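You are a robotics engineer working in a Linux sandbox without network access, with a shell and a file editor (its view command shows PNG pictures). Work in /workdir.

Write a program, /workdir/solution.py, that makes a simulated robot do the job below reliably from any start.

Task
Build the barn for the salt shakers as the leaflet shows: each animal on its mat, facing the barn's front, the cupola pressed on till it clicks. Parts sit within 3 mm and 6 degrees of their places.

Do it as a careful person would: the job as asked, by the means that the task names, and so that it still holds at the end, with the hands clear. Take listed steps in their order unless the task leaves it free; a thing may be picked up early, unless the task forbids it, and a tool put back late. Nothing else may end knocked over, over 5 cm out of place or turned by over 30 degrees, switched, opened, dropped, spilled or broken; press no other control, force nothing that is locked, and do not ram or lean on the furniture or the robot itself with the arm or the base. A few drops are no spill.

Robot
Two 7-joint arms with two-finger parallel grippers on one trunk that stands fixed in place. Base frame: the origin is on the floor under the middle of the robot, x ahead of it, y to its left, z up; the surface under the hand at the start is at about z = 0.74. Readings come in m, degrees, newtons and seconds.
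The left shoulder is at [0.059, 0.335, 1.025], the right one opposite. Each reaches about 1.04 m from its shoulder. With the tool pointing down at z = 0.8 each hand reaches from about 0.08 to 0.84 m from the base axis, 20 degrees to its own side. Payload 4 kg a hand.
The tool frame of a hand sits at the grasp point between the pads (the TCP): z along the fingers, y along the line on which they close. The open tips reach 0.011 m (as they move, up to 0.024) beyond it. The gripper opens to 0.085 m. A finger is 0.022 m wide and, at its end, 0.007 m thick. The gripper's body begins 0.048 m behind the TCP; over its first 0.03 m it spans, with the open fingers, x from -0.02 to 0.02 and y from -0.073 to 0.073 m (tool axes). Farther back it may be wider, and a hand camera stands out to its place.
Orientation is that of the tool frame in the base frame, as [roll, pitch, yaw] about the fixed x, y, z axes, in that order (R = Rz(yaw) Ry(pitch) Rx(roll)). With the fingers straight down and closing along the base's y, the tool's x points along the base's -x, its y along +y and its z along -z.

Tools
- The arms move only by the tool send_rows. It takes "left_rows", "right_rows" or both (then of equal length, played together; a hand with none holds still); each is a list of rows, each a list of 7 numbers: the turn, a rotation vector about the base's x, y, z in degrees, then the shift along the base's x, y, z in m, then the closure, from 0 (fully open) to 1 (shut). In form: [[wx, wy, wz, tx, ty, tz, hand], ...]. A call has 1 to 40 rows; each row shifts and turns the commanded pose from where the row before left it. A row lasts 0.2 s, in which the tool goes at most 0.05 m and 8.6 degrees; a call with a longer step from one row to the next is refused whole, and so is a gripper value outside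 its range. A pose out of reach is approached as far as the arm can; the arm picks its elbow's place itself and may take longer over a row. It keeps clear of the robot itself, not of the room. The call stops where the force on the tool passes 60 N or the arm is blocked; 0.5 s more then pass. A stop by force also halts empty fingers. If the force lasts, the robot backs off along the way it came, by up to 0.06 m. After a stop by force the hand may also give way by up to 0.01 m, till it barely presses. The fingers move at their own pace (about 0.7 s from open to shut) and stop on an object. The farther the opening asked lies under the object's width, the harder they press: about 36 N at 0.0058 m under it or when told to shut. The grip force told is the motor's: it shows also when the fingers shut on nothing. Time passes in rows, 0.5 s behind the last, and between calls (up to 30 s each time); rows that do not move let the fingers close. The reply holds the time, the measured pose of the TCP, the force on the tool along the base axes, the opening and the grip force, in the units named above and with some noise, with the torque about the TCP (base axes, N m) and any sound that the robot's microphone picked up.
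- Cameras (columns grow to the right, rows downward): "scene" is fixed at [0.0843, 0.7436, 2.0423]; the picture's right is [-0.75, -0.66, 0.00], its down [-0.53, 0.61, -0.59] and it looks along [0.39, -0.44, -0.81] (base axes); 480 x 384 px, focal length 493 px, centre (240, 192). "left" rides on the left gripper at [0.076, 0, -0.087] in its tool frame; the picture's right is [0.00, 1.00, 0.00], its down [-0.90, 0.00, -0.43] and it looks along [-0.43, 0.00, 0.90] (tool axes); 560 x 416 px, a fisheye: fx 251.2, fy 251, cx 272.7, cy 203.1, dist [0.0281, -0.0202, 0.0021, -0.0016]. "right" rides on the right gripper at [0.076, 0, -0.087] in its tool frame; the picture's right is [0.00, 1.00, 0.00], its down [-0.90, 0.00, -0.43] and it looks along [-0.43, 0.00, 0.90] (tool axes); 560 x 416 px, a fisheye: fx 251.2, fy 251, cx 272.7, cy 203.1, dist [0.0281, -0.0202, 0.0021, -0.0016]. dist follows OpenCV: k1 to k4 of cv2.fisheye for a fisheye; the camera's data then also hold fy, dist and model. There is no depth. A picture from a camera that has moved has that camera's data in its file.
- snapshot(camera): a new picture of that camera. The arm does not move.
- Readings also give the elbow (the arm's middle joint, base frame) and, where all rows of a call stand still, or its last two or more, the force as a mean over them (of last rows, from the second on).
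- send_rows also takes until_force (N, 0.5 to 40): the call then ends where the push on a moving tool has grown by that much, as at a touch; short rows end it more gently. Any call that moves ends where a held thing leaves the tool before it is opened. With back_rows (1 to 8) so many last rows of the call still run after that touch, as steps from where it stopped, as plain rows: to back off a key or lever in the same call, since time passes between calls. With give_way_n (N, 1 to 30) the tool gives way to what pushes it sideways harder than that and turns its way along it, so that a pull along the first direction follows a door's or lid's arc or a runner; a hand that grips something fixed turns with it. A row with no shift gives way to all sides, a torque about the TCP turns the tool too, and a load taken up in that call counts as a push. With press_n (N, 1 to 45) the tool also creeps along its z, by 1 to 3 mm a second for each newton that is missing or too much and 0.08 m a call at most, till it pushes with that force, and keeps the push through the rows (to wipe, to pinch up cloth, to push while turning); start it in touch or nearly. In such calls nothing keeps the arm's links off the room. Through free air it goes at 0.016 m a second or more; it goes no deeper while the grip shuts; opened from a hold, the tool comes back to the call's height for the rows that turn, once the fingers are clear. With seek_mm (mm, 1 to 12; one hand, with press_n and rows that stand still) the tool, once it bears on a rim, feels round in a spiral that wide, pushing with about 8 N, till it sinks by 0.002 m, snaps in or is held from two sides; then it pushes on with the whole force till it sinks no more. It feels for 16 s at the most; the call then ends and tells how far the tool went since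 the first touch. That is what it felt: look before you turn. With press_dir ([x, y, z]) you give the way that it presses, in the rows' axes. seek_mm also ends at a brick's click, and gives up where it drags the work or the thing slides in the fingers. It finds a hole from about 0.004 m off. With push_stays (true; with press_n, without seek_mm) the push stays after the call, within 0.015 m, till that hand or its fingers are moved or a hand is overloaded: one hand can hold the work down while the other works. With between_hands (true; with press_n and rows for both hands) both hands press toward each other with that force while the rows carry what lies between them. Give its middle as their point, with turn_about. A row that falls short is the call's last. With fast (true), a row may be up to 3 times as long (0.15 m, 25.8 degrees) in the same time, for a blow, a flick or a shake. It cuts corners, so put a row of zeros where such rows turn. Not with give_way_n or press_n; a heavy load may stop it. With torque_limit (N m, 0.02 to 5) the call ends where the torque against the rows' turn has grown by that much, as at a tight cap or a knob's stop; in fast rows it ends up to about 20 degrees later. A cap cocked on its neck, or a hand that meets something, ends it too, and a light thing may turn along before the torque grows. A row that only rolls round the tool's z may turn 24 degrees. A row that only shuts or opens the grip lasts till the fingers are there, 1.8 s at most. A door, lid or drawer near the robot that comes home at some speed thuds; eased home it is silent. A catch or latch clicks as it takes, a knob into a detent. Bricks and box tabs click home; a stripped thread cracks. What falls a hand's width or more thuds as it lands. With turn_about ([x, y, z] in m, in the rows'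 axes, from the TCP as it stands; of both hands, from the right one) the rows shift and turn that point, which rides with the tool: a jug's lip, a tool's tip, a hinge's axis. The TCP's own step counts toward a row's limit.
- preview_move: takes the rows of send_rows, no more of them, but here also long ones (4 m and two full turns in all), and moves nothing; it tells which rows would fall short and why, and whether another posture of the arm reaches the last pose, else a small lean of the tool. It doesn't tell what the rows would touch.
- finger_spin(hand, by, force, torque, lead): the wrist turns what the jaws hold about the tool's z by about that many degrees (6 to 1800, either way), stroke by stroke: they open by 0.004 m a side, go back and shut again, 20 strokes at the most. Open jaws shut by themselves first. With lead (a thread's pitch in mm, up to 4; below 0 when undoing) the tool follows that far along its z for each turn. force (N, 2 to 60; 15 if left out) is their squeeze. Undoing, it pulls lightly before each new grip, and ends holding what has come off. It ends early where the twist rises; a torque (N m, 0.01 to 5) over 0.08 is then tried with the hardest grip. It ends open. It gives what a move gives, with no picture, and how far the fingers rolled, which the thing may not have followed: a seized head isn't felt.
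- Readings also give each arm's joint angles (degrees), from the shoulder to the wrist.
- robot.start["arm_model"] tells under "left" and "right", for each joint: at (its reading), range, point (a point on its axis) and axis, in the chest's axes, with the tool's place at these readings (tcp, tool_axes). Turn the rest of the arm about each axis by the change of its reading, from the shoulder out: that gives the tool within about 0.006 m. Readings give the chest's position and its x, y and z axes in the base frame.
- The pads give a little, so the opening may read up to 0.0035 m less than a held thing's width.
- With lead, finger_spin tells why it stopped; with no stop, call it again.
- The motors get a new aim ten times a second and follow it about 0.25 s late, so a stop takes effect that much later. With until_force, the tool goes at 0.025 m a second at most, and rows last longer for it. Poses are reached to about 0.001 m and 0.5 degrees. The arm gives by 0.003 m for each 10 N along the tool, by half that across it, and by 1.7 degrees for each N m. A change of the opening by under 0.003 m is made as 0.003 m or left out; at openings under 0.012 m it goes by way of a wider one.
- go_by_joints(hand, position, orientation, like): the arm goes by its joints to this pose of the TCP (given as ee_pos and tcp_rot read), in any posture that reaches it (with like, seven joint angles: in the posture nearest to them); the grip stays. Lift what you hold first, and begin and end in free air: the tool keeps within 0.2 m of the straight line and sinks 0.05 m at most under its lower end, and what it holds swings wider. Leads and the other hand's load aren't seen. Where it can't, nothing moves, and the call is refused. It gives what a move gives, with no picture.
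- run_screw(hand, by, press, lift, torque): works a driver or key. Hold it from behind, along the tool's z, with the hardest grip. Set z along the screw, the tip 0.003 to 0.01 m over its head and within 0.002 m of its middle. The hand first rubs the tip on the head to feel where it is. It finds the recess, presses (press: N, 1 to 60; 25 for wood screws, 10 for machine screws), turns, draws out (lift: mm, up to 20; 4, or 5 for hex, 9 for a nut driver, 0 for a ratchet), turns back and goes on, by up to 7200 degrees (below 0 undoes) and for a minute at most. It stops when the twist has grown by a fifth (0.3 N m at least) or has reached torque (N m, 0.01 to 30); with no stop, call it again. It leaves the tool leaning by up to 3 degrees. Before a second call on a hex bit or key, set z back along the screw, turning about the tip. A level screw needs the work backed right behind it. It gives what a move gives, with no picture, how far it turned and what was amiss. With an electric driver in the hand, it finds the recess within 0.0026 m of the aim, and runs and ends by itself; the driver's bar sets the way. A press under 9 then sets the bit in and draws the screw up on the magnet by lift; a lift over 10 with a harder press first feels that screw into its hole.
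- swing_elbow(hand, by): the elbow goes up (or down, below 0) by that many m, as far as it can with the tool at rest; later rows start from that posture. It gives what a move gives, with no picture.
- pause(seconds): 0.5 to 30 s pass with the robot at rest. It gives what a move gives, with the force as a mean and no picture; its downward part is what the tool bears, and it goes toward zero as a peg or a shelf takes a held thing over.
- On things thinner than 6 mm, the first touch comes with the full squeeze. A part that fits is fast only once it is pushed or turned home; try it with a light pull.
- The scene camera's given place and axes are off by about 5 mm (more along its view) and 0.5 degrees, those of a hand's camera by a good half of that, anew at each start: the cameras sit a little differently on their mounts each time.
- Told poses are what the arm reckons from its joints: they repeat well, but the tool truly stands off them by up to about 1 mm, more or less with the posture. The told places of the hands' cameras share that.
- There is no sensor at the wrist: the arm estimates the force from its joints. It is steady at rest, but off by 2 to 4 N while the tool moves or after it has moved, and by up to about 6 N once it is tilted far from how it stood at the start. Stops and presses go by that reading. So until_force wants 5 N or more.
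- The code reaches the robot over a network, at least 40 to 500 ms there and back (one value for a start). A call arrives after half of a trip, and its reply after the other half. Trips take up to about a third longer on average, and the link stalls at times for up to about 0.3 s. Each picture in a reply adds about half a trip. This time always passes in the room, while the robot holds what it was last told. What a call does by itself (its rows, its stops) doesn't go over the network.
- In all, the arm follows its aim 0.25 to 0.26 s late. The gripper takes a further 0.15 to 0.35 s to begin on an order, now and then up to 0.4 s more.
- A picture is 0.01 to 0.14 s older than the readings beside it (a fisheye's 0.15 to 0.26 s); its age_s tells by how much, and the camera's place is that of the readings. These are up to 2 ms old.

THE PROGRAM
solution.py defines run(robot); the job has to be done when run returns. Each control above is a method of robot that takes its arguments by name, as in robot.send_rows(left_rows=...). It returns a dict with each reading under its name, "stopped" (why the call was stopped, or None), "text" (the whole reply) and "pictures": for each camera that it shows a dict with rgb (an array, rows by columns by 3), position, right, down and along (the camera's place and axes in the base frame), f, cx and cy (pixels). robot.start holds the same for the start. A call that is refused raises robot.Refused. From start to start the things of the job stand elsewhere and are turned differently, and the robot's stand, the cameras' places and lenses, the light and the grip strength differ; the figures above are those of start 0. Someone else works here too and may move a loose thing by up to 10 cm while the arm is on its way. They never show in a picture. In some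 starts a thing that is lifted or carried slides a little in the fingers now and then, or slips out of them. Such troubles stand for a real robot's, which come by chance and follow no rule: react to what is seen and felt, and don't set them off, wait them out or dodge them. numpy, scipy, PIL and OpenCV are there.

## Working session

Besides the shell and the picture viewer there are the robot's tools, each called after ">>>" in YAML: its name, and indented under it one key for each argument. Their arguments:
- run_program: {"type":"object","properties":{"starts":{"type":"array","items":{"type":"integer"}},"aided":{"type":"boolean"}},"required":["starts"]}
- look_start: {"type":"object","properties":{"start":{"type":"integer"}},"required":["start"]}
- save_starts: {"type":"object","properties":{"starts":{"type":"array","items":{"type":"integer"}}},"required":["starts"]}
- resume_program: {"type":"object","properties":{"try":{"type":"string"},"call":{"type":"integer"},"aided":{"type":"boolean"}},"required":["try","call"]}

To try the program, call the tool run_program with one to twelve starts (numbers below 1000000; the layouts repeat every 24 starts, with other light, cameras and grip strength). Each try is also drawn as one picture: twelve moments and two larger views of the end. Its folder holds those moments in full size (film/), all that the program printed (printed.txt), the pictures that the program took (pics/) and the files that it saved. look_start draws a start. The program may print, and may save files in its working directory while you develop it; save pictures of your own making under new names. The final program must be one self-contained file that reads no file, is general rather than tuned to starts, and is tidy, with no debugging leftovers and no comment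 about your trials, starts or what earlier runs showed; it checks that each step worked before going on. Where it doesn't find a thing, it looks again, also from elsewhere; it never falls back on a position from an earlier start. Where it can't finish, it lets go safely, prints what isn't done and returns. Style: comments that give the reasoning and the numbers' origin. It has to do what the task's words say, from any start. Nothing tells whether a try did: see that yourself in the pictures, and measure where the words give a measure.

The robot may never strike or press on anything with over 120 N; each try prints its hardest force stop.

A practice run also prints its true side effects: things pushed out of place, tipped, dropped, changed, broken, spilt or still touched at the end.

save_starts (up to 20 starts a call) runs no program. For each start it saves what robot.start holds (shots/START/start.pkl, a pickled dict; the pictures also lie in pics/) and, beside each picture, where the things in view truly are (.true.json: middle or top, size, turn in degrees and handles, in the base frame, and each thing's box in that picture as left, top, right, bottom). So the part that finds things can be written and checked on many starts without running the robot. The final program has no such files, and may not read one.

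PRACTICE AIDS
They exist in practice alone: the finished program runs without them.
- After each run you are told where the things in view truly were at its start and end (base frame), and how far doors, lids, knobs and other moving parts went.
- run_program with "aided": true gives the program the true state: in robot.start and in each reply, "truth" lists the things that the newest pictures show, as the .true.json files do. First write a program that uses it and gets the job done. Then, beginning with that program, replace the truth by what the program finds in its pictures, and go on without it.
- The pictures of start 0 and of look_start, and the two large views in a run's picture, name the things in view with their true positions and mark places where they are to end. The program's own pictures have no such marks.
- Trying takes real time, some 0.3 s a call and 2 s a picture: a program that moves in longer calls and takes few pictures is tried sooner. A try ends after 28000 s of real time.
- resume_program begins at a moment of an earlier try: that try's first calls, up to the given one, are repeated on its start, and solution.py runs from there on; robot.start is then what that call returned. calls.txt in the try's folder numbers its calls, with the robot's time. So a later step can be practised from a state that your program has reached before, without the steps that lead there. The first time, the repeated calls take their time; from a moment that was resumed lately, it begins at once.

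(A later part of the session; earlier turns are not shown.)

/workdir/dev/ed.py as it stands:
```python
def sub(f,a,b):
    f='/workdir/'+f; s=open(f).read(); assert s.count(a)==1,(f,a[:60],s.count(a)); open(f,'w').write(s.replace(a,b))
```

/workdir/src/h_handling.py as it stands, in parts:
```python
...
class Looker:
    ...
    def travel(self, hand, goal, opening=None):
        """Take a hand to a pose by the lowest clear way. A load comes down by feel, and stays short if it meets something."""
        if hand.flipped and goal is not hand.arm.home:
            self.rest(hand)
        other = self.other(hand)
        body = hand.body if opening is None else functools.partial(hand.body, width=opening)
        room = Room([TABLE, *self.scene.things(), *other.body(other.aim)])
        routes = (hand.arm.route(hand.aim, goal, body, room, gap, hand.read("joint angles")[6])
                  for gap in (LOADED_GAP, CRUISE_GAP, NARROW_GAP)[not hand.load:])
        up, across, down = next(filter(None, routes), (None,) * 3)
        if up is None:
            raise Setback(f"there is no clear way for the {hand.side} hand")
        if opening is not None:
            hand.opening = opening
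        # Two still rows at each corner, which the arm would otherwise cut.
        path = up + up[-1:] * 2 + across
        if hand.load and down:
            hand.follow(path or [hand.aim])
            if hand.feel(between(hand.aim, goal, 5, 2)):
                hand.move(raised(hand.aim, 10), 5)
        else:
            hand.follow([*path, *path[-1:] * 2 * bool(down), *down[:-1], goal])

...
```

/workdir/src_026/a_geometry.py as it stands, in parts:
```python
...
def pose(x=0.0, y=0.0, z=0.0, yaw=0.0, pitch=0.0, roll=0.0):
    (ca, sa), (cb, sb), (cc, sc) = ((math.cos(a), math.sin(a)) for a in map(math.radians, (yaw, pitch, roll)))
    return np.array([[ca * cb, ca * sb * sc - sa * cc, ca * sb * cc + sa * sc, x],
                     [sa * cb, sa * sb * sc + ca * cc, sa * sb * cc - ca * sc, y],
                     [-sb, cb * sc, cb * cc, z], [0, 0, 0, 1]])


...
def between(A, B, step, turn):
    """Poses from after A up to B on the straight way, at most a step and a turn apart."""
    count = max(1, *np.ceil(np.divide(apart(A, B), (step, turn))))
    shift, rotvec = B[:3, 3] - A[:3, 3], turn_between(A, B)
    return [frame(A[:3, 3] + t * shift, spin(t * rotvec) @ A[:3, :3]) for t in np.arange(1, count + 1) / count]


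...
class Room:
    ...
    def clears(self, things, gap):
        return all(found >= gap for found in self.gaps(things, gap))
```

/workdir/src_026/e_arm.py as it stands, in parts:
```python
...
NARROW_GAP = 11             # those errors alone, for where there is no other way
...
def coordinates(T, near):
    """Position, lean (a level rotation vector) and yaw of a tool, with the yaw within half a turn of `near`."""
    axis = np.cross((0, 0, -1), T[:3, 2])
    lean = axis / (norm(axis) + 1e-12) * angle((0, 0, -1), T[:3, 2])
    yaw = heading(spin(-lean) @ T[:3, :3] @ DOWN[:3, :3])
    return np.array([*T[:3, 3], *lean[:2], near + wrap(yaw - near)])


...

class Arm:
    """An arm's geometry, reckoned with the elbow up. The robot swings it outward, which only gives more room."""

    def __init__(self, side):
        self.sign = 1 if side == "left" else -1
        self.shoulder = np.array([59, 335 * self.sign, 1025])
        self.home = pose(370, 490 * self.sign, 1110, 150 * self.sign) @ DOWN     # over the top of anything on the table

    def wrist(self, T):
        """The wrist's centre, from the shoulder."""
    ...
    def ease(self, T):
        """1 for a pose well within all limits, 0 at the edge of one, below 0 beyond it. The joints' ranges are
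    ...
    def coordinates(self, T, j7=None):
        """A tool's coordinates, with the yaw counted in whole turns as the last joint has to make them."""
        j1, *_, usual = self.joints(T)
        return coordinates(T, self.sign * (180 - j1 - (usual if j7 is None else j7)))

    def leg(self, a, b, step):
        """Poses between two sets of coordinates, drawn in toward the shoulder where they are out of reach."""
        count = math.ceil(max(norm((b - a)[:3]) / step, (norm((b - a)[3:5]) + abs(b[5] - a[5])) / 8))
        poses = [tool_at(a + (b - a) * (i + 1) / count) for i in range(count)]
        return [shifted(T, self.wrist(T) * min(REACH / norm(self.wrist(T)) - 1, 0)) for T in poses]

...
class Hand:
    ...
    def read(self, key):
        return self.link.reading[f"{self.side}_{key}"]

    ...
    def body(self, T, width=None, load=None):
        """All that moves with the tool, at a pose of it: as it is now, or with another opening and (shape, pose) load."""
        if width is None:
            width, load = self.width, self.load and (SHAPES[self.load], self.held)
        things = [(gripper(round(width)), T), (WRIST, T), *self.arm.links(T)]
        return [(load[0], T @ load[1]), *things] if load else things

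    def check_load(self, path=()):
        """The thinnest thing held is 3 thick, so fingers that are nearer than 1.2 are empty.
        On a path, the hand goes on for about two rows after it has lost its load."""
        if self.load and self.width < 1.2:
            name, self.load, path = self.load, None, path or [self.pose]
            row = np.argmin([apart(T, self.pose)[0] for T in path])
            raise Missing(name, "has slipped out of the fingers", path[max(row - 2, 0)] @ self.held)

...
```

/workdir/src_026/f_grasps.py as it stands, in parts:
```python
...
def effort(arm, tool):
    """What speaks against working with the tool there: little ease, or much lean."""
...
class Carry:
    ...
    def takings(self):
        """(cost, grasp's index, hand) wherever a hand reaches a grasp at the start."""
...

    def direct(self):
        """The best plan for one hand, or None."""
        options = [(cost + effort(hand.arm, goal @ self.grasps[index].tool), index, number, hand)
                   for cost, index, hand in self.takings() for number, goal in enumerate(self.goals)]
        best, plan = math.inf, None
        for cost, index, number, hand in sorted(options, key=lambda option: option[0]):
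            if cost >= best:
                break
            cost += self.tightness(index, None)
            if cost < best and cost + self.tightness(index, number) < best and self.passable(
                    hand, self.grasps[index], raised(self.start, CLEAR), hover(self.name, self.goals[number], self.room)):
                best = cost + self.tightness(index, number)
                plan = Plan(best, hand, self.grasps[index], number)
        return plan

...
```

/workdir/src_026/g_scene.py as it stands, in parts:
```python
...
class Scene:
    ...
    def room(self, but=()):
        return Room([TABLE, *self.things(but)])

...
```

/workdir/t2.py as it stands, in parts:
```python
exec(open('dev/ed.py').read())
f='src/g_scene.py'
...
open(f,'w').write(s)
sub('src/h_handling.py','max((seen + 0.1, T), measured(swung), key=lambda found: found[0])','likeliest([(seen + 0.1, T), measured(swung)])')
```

View /workdir/v/a.png

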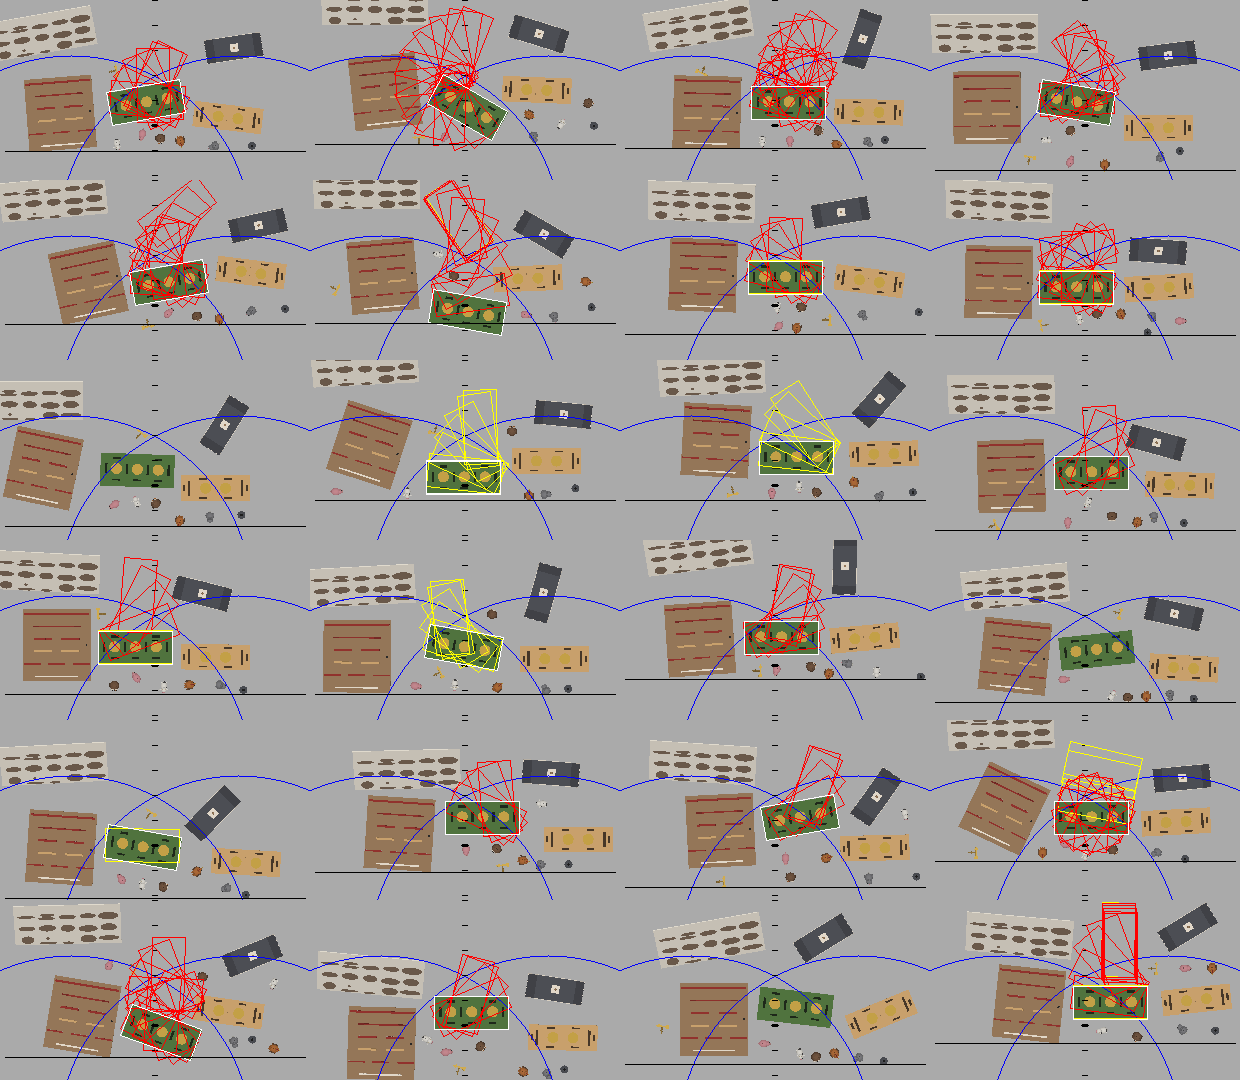

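```bash
cd /workdir
head -14 src/a_geometry.py; grep -n "SMALL\b" src/b_shapes.py; sed -n 70,76p src/f_grasps.py; cat dev/overlay.py; cat dev/seeds.py | head -40
```

```text
import collections
import contextlib
import copy
import functools
import itertools
import math

import cv2
import numpy as np
from scipy import fft
from scipy.spatial import ConvexHull
from scipy.spatial.transform import Rotation

# ----------------------------------------------------------------------------
162:SMALL = (*ANIMALS, "cupola", "vane")
    BASE: [grasp for x in (0, -STALL, STALL) for grasp in
           pinches(pose(x), 74.2, 6.3, range(-36, 37, 6), cost=1.5 * abs(x) / STALL)],
    BACK_WALL: plate_bites((0, -30, 30, -60, 60, -90, 90), (56, 68), 8) + tipping_bites((0, -30, 30, -60, 60), 68, 89, 8),
    END_WALL: plate_bites((0, -18, 18), (62, 72), 8),
    DIVIDER: plate_bites((0, -14, 14), (22, 35), 8),
    # A gate's faces leave the fingers little room beside the animal. By its ends it is taken from the front, away from the walls.
    GATE: plate_bites((0, -19, 19, -23, 23), (6, 17), 6) + bites((0, -7, 15), 67.6, 9, turns=(90,), leans=(*FROM_ABOVE, -7, 7, -11, 11)),


# ---- development overlay ----
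import pickle, base64, traceback, time as _time
np.set_printoptions(precision=1, suppress=True, linewidth=250)
_D = dict(n=0, t=0.0, truth={}, events=[], ckpt={}, f=None, b=None, pres=[])
def _log(*a):
    print('%4d %6.1f' % (_D['n'], _D['t']), *a, file=_D['f'], flush=True)
def _six(T): return np.r_[T[:3, 3], Rotation.from_matrix(T[:3, :3]).as_rotvec(degrees=True)]
def _xyy(T): return np.array([*T[:3, 3], heading(T)])
class _Spy:
    def __init__(s, r): s._r = r; s.start = r.start; s.Refused = r.Refused
    def __getattr__(s, k):
        f = getattr(s._r, k)
        def g(**a):
            try: r = f(**a)
            except s._r.Refused as e: _D['n'] += 1; _log('REFUSED', k, e); raise
            _D['n'] += 1; _D['t'] = r.get('time', _D['t'])
            for t in r.get('truth') or []: _D['truth'].setdefault(t['name'], []).append((_D['n'], np.array(t['centre']) * 1000, t.get('yaw')))
            if k == 'snapshot': r['pictures'][a['camera']]['n'] = (_D['n'], a['camera']); return r
            h = 'left' if 'left_rows' in a or a.get('hand') == 'left' else 'right'
            extra = [l for l in r['text'].splitlines() if not l.startswith(('left_', 'right_', 'time', 'chest')) and l.strip() and 'joints allow' not in l]
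            _log('   .', h[0], k if k != 'send_rows' else len(a[h + '_rows']), {x: y for x, y in a.items() if x in ('until_force', 'press_n', 'seek_mm')} or '', np.array(r[h + '_ee_pos']) * 1000,
                 'F', np.array(r[h + '_ft_force']), 'w%.1f' % (r[h + '_width'] * 1000), 'q', np.round(r[h + '_joint angles']).astype(int), ' | '.join(extra)[:300])
            return r
        return g
def _wrap(cls, name, after=None, before=None):
    old = getattr(cls, name)
    def new(self, *a, **k):
        c = before(self, *a, **k) if before else None
        try: r = old(self, *a, **k)
        except Setback as e: _log('!!', name, e); raise
        if after: after(self, r, c, *a, **k)
        return r
    setattr(cls, name, new)
_presence = presence
def presence(*a, **k):
    p = _presence(*a, **k); _D['pres'].append(p); return p
_hp = Hand.picture
def _picture(self, shot=None):
    shot = shot or self.snapshot(); p = _hp(self, shot); p.n = shot[0].get('n'); o = _D['b'].other(self)
    p.meta = (p.n, p.camera, shot[1], self.width, o.pose, o.width); return p
Hand.picture = _picture
def _event(kind, name, T, pictures, **more):
    b = _D['b']; _D['events'].append(dict(kind=kind, name=name, T=T, n=_D['n'], pics=[p.meta for p in pictures], poses=dict(b.scene.poses), supports=dict(b.scene.supports), loads=[(h.load, h.pose @ h.held) for h in b.hands if h.load], **more))
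def _refit(s, r, T0, name, pictures, *a, **k):
    _log('refit', name, r, 'p%.2f' % _D['pres'][-1], 'moved', _xyy(inv(T0) @ s.poses[name]), 'at', _xyy(s.poses[name])); _event('refit', name, T0, pictures)
_wrap(Scene, 'refit', _refit, lambda s, name, *a, **k: s.poses[name])
_wrap(Scene, 'shows', lambda s, r, c, name, *a: _log('shows', name, r, 'p%.2f' % _D['pres'][-1]))
def _search(s, r, c, name, pictures, *a):
    _log('search', name, a[-1:], 'p%.2f' % r[0], None if r[1] is None else (_xyy(r[1]), r[1][2, :3]), 'cpu %.0f' % (_time.process_time() - c)); _event('search', name, r[1], pictures)
for _m in ('search', 'search_fallen'): _wrap(Scene, _m, _search, lambda *a: _time.process_time())
_wrap(Scene, 'take_stock', None, lambda s, name, pictures, reach: _event('stock', name, s.poses[name], pictures))
def _guess(s, name, guesses, pictures):
    T = next((h.pose @ h.held for h in s.hands if h.load == name), guesses[0]); _event('guess', name, T, pictures); return T
def _measure(s, r, c, name, guesses, pictures, support, *a):
    r = r[1]
    rel = _six(inv(s.scene.poses['base'] @ STEPS[name].places[0]) @ r) if support else ''
    _log('measure', name, 'views', [p.n[0] for p in pictures], 'p%.2f' % _D['pres'][-1], 'shift', _six(inv(c) @ r), 'rel', rel); _event('measure', name, r, pictures)
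_wrap(Looker, 'measure', _measure, lambda s, name, guesses, pictures, *a: _guess(s, name, guesses, pictures))
_wrap(Handler, 'lower', lambda s, r, c, h, tool, *a: _log('lower', r, 'above %.1f' % (h.pose - tool)[2, 3]))
def _grip(s, name, where, hand, grasp, way):
    _log('GRIP', name, hand.side, 'tip', apply(grasp.tool, (0, 0, tip_reach(grasp.width))), 'w %.1f' % grasp.width, 'lean %.0f' % angle((where() @ grasp.tool)[:3, 2], (0, 0, -1)), 'open %.0f margin %.1f' % way[:2])
_wrap(Handler, 'grip', None, _grip)
_wrap(Handler, 'plan', lambda s, r, c, name, goals, **k: _log('plan', name, r and ('%.1f' % r.cost, r.hand.side, r.then and r.meeting[:3, 3]), k or '', 'cpu %.0f' % (_time.process_time() - c)), lambda *a, **k: _time.process_time())
_wrap(Handler, 'recover', None, lambda s, e: (_log('!!!!! RECOVER', s.job, e), _checkpoint(s, 'recover', e)))
def _state(b):
    hands = [{k: tuple(v) if k == 'grasp' and v else v for k, v in h.__dict__.items() if k not in ('link', 'arm')} for h in b.hands]
    return dict(scene=b.scene.__dict__, hands=hands, own={k: v for k, v in b.__dict__.items() if k not in ('link', 'hands', 'scene', 'errand') and not callable(v)}, clicks=b.link.clicks)
def _save():
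    pickle.dump({k: _D[k] for k in ('truth', 'events', 'ckpt')}, open('dev.pkl', 'wb'))
def _checkpoint(s, key, e=None):
    st = _state(s)
    if isinstance(e, Missing): st['missing'] = (e.name, e.last)
    _D['ckpt'].setdefault((_D['n'], key), pickle.dumps(st)); _save()
def _job(title):
    def before(s, *a):
        key = a[0] if a else title
        if not (a and key in s.scene.poses and s.in_place(key)):
            if key == _STOP: raise SystemExit
            _checkpoint(s, key); _log('=====', key)
    return before
_DROPS = None
_send = Hand.send
def _dropping(self, path, **o):
    if self.load and _D.get('drop') is not None and 'press_n' not in o and not _D['b'].other(self).load:
        d = np.cumsum([apart(A, B)[0] for A, B in zip([self.aim, *path], path)])
        if d[-1] > _D['drop']:
            k = int(np.argmax(d > _D['drop'])); _D['drop'] = None; _log('DROP', self.load, 'at', (path[k] @ self.held)[:3, 3])
            if k > 30: _send(self, path[:k - 10]); path, k = path[k - 10:], 10
            part = (path + [path[-1]] * 3)[:k + 3]; wide = max(0, 1 - (self.width + 12) / OPEN)
            rows = [[*turn_between(A, B), *(B[:3, 3] - A[:3, 3]) / 1000, 1 if i < k else wide] for i, (A, B) in enumerate(zip([self.aim, *part], part))]
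            for r in (rows, [[0] * 6 + [1]]): self.link.call('send_rows', **{self.side + '_rows': np.array(r, float).tolist()})
            self.aim = self.pose; self.check_load(part); raise Setback('drop failed')
        _D['drop'] -= d[-1]
    return _send(self, path, **o)
Hand.send = _dropping
def _arm_drop(s, r, c, name, *a):
    _D['drop'] = None
    if _DROPS and name not in _D['seen'] and _D['rng'].random() < _DROPS.get(name, _DROPS.get('*', 0)): _D['drop'] = _D['rng'].uniform(10, 320)
    _D['seen'].add(name)
_wrap(Handler, 'take', _arm_drop)
_RESUME = None
_STOP = None
_TEST = None
def run(robot):
    _D['f'] = open('log.txt', 'w'); t0 = _time.process_time()
    b = _D['b'] = Builder(_Spy(robot)); _D['seen'] = set(); _D['rng'] = np.random.default_rng(int(sum(p['rgb'].sum() for p in robot.start.get('pictures', {}).values())))
    for m in ('lay_base', 'fit_in', 'click_on'): _wrap(Builder, m, None, _job(m))
    if _RESUME:
        (n, key), blob = pickle.loads(base64.b64decode(_RESUME)); st = pickle.loads(blob); _D['n'] = n
        b.scene.__dict__.update(st['scene']); b.__dict__.update(st['own']); b.link.clicks = st['clicks']
        for h, d in zip(b.hands, st['hands']): h.__dict__.update(d); h.grasp = h.grasp and Grasp(*h.grasp)
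        if 'left_ee_pos' not in robot.start: b.link.call('pause', seconds=0.5)
        if 'missing' in st:
            def first():
                del b.assemble; raise Missing(st['missing'][0], 'resumed', st['missing'][1])
            b.assemble = first
    if _TEST: exec(_TEST, globals() | dict(b=b))
    try: b.build()
    except SystemExit: pass
    except Exception: print(traceback.format_exc()[-600:]); _log(traceback.format_exc())
    _save(); print('calls', _D['n'], 't %.0f' % _D['t'], 'cpu %.0f' % (_time.process_time() - t0))
"python dev/seeds.py seeds... : random-layout mock on chosen seeds"
import sys; seeds=[int(a) for a in sys.argv[1:] if a[0]!='-']; V='-v' in sys.argv
exec(open('/workdir/dev/rand.py').read().split("if __name__=='__main__':\n    for seed")[0])
for seed in seeds:
    b=run_seed(seed,V)
    if b: pickle.dump((b.scene.poses,b.scene.supports,b.scene.extent),open(f'/workdir/v/seed{seed}.pkl','wb')); print('   vane',xyy(b.scene.poses['vane']).round() if 'vane' in b.scene.poses else None,'start',xyy(rand_layout(seed)['vane']).round(),'rack',xyy(b.scene.poses['rack']).round(),flush=True)
```

```bash
cd /workdir; cat > e.py <<'E'
exec(open('dev/ed.py').read())
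sub('src/a_geometry.py','import functools\n','import functools\nimport heapq\n')
sub('src/e_arm.py','''class Arm:
''','''def cheapest_path(last, price):
    """The path over a lattice from (0, 0, 0) to its node `last`, or None. A step costs its
    length times the price of where it ends, which is at least 1, or None where there is no way."""
    paths, queue = {}, [(0, 0, [(0, 0, 0)])]
    while queue and last not in paths:
        _, cost, path = heapq.heappop(queue)
        if paths.setdefault(path[-1], path) is path:
            for node in itertools.product(*((i - 1, i, i + 1) for i in path[-1])):
                if node not in paths and price(node):
                    total = cost + math.dist(path[-1], node) * price(node)
                    heapq.heappush(queue, (total + math.dist(node, last), total, [*path, node]))
    return paths.get(last)


class Arm:
''')
sub('src/e_arm.py','''    def leg(self, a, b, step):''','''    def turn(self, start, goal, j7=None):
        """How far the tool has to turn about the upright; the last joint's stops may make that the long way round."""
        return (self.coordinates(goal) - self.coordinates(start, j7))[5]

    def leg(self, a, b, step):''')
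sub('src/e_arm.py','''    def check_load(self, path=()):''','''    def detour(self, goal, room):
        """A route on which the load winds round things, and rises only where it cannot. The lattice
        has steps of 20 and 6 degrees; it reaches 80 beyond the two ends, but not toward the table's near edge."""
        end, turn = goal @ self.held, self.arm.turn(self.aim, goal, self.read("joint angles")[6])
        back = (self.aim @ self.held - end)[:2, 3]
        last = (*(round(-far / 20) for far in back), math.ceil(abs(turn) / 6 + 1e-6))
        low, high = np.minimum(last, 0) - (0, 4, 0), np.maximum(last, 0) + (4, 4, 0)

        def tool(node, level):
            left, steps = 1 - node[2] / last[2], np.subtract(node, last)[:2]
            shift = 20 * steps + left * (back + np.multiply(20, last[:2]))
            return pose(*end[:3, 3] + (*shift, 16 * level - 24), -left * turn) @ pose(*-end[:3, 3]) @ goal

        @functools.lru_cache(maxsize=None)
        def lowest(node):
            """Level 1 is 8 under the goal, and each further one 16 higher."""
            usable = np.all((low <= node) & (node <= high)) and self.arm.ease(tool(node, 1)) >= 0
            return next((level for level in range(1, 15) if room.clears(self.body(tool(node, level)), NARROW_GAP)), None) if usable else None
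        nodes = cheapest_path(last, lambda node: lowest(node) and lowest(node) ** 2)
        if nodes is None:
            return None
        poses = [self.aim, *(tool(node, max(lowest(near) or 1 for near in nodes[max(i - 1, 0):i + 2])) for i, node in enumerate(nodes))]
        across = [T for A, B in zip(poses, poses[1:]) for T in between(A, B, 25, 6)]
        return [], across, [goal] * bool(poses[-1][2, 3] > goal[2, 3])

    def check_load(self, path=()):''')
sub('src/h_handling.py','''        up, across, down = next(filter(None, routes), (None,) * 3)
''','''        # Any slide drops the base, and falling from high up it would fling whatever is under it off the table.
        up, across, down = hand.load == "base" and hand.detour(goal, room) or next(filter(None, routes), (None,) * 3)
''')
sub('src/f_grasps.py','''    def direct(self):
        """The best plan for one hand, or None."""
        options = [(cost + effort(hand.arm, goal @ self.grasps[index].tool), index, number, hand)
                   for cost, index, hand in self.takings() for number, goal in enumerate(self.goals)]
''','''    def putting(self, hand, grasp, goal):
        """What speaks against putting the thing there. The base also sweeps much of the table as it turns."""
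        cost = effort(hand.arm, goal @ grasp.tool)
        if cost < math.inf and self.name == "base":
            cost += abs(hand.arm.turn(self.start @ grasp.tool, goal @ grasp.tool)) / 150
        return cost

    def direct(self):
        """The best plan for one hand, or None."""
        options = [(cost + self.putting(hand, self.grasps[index], goal), index, number, hand)
                   for cost, index, hand in self.takings() for number, goal in enumerate(self.goals)]
''')
E
python e.py && cat > dev/bp.sh <<'E'
cd /workdir; (python dev/basepath.py $(seq 0 2 22) > v/bp_a.txt &  python dev/basepath.py $(seq 1 2 23) > v/bp_b.txt; wait); cat v/bp_a.txt v/bp_b.txt | sort -n
python - <<'F'
import cv2,numpy as np
ims=[cv2.imread(f'/workdir/v/bp{n}.png')[25:205,20:330] for n in range(24)]
cv2.imwrite('/workdir/v/a.png',np.vstack([np.hstack(ims[i:i+4]) for i in range(0,24,4)]))
F
E
bash dev/bp.sh
```

```text
 0 from [678.  -3. 152.] to [590.  35. -80.] edge 393 moves cow,vane,base high 26 turn 128 cpu 9 over ['vane']
 1 from [811.   0. -22.] to [ 570.  -10. -120.] edge 420 moves cow,pig,owl,base high 34 turn 98 cpu 81 over ['loft']
 2 from [ 799. -107.  -37.] to [590. -55. -90.] edge 405 moves cow,pig,base high 26 turn 53 cpu 7 over []
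 3 from [761. -14.  40.] to [ 590.   35. -100.] edge 317 moves cow,vane,base high 26 turn 140 cpu 5 over []
 4 from [872. -88. 127.] to [590. -55. -80.] edge 420 moves cow,owl,vane,base,base high 34 turn 153 cpu 10 over []
 5 from [846.  23.  34.] to [ 470.  -10. -100.] edge 426 moves cow,pig,hen,owl,base high 34 turn 146 cpu 9 over ['loft']
 6 from [701. -37. 178.] to [610. -40. -90.] edge 383 moves vane,base high 26 turn 92 cpu 5 over []
 7 from [718.  27.  97.] to [570.  35. -90.] edge 379 moves pig,base high 34 turn 173 cpu 4 over ['rack']
 8 from [560.  73. -92.] to [560.  73. -92.] edge 333 moves  high 0 turn 0 cpu 2 over []
 9 from [ 731.  -60. -179.] to [530.   5. -90.] edge 439 moves cow,pig,owl,base high 26 turn 89 cpu 6 over []
10 from [ 758. -120. -147.] to [610. -85. -90.] edge 436 moves pig,base high 26 turn 57 cpu 4 over []
11 from [668. -65.   3.] to [550. -25. -90.] edge 318 moves pig,owl,base high 34 turn 93 cpu 6 over []
12 from [777.  68.  -5.] to [570.  80. -90.] edge 383 moves cow,owl,vane,base high 26 turn 85 cpu 33 over []
13 from [ 690.   60. -176.] to [ 570.    5. -100.] edge 382 moves pig,owl,base high 26 turn 76 cpu 6 over []
14 from [746. -60.  -9.] to [610. -25. -90.] edge 441 moves cow,vane,base high 26 turn 81 cpu 5 over []
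15 from [560. -45. -84.] to [560. -45. -84.] edge 350 moves  high 0 turn 0 cpu 2 over []
16 from [500.  50. -91.] to [ 490.   50. -100.] edge 288 moves base high 26 turn 9 cpu 2 over []
17 from [ 687. -128. -176.] to [610. -70. -90.] edge 388 moves cow,base high 26 turn 86 cpu 4 over []
18 from [ 739. -158.  -16.] to [ 610. -100.  -80.] edge 329 moves cow,base high 26 turn 64 cpu 3 over []
19 from [816. -71.  77.] to [610. -25. -90.] edge 434 moves hen,vane,base,base high 26 turn 173 cpu 6 over []
20 from [702. -51.  -1.] to [ 470.  -25. -110.] edge 371 moves cow,pig,hen,owl,base high 34 turn 109 cpu 8 over ['loft']
21 from [621. -20. -13.] to [550. -25. -90.] edge 280 moves base high 26 turn 77 cpu 2 over []
22 from [573. -79. -97.] to [573. -79. -97.] edge 342 moves  high 0 turn 0 cpu 2 over []
23 from [ 840. -134.  180.] to [ 590. -100.  -90.] edge 428 moves pig,hen,vane,base high 26 turn 90 cpu 5 over []
```

View /workdir/v/a.png

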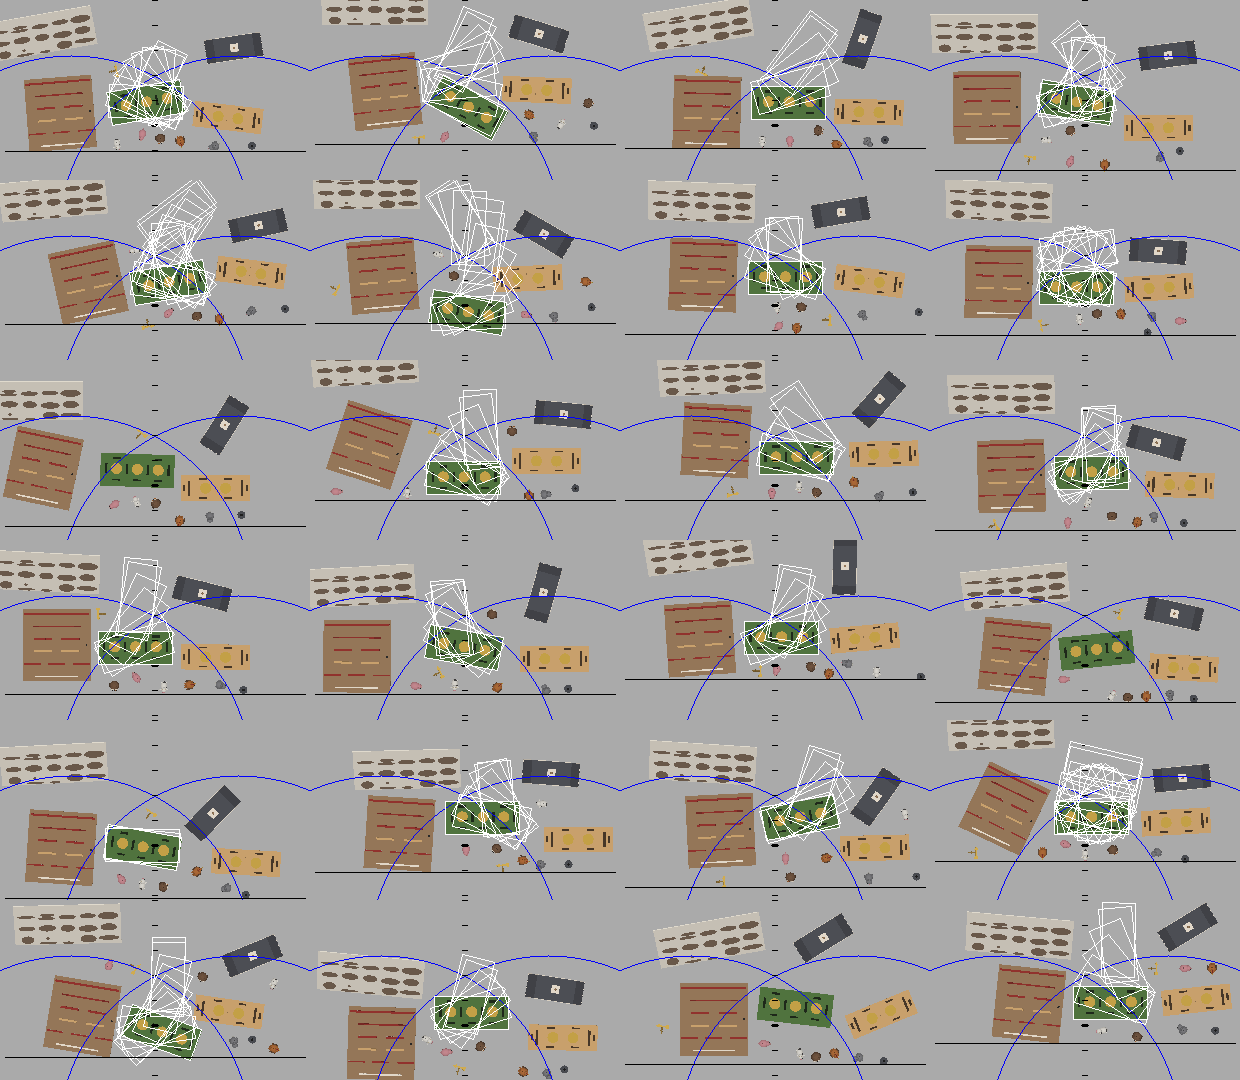

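```bash
cd /workdir; ls; wc -l src/*.py
```

```text
build.py
dev
e.py
mont.py
pics
runs
shots
solution.py
src
src_020
src_022
src_023
src_024
src_026
src_r1
src_v1
start0
t.py
t2.py
v
   260 src/a_geometry.py
   221 src/b_shapes.py
   248 src/c_vision.py
   129 src/d_search.py
   293 src/e_arm.py
   311 src/f_grasps.py
   325 src/g_scene.py
   531 src/h_handling.py
   349 src/i_task.py
  2667 total
```

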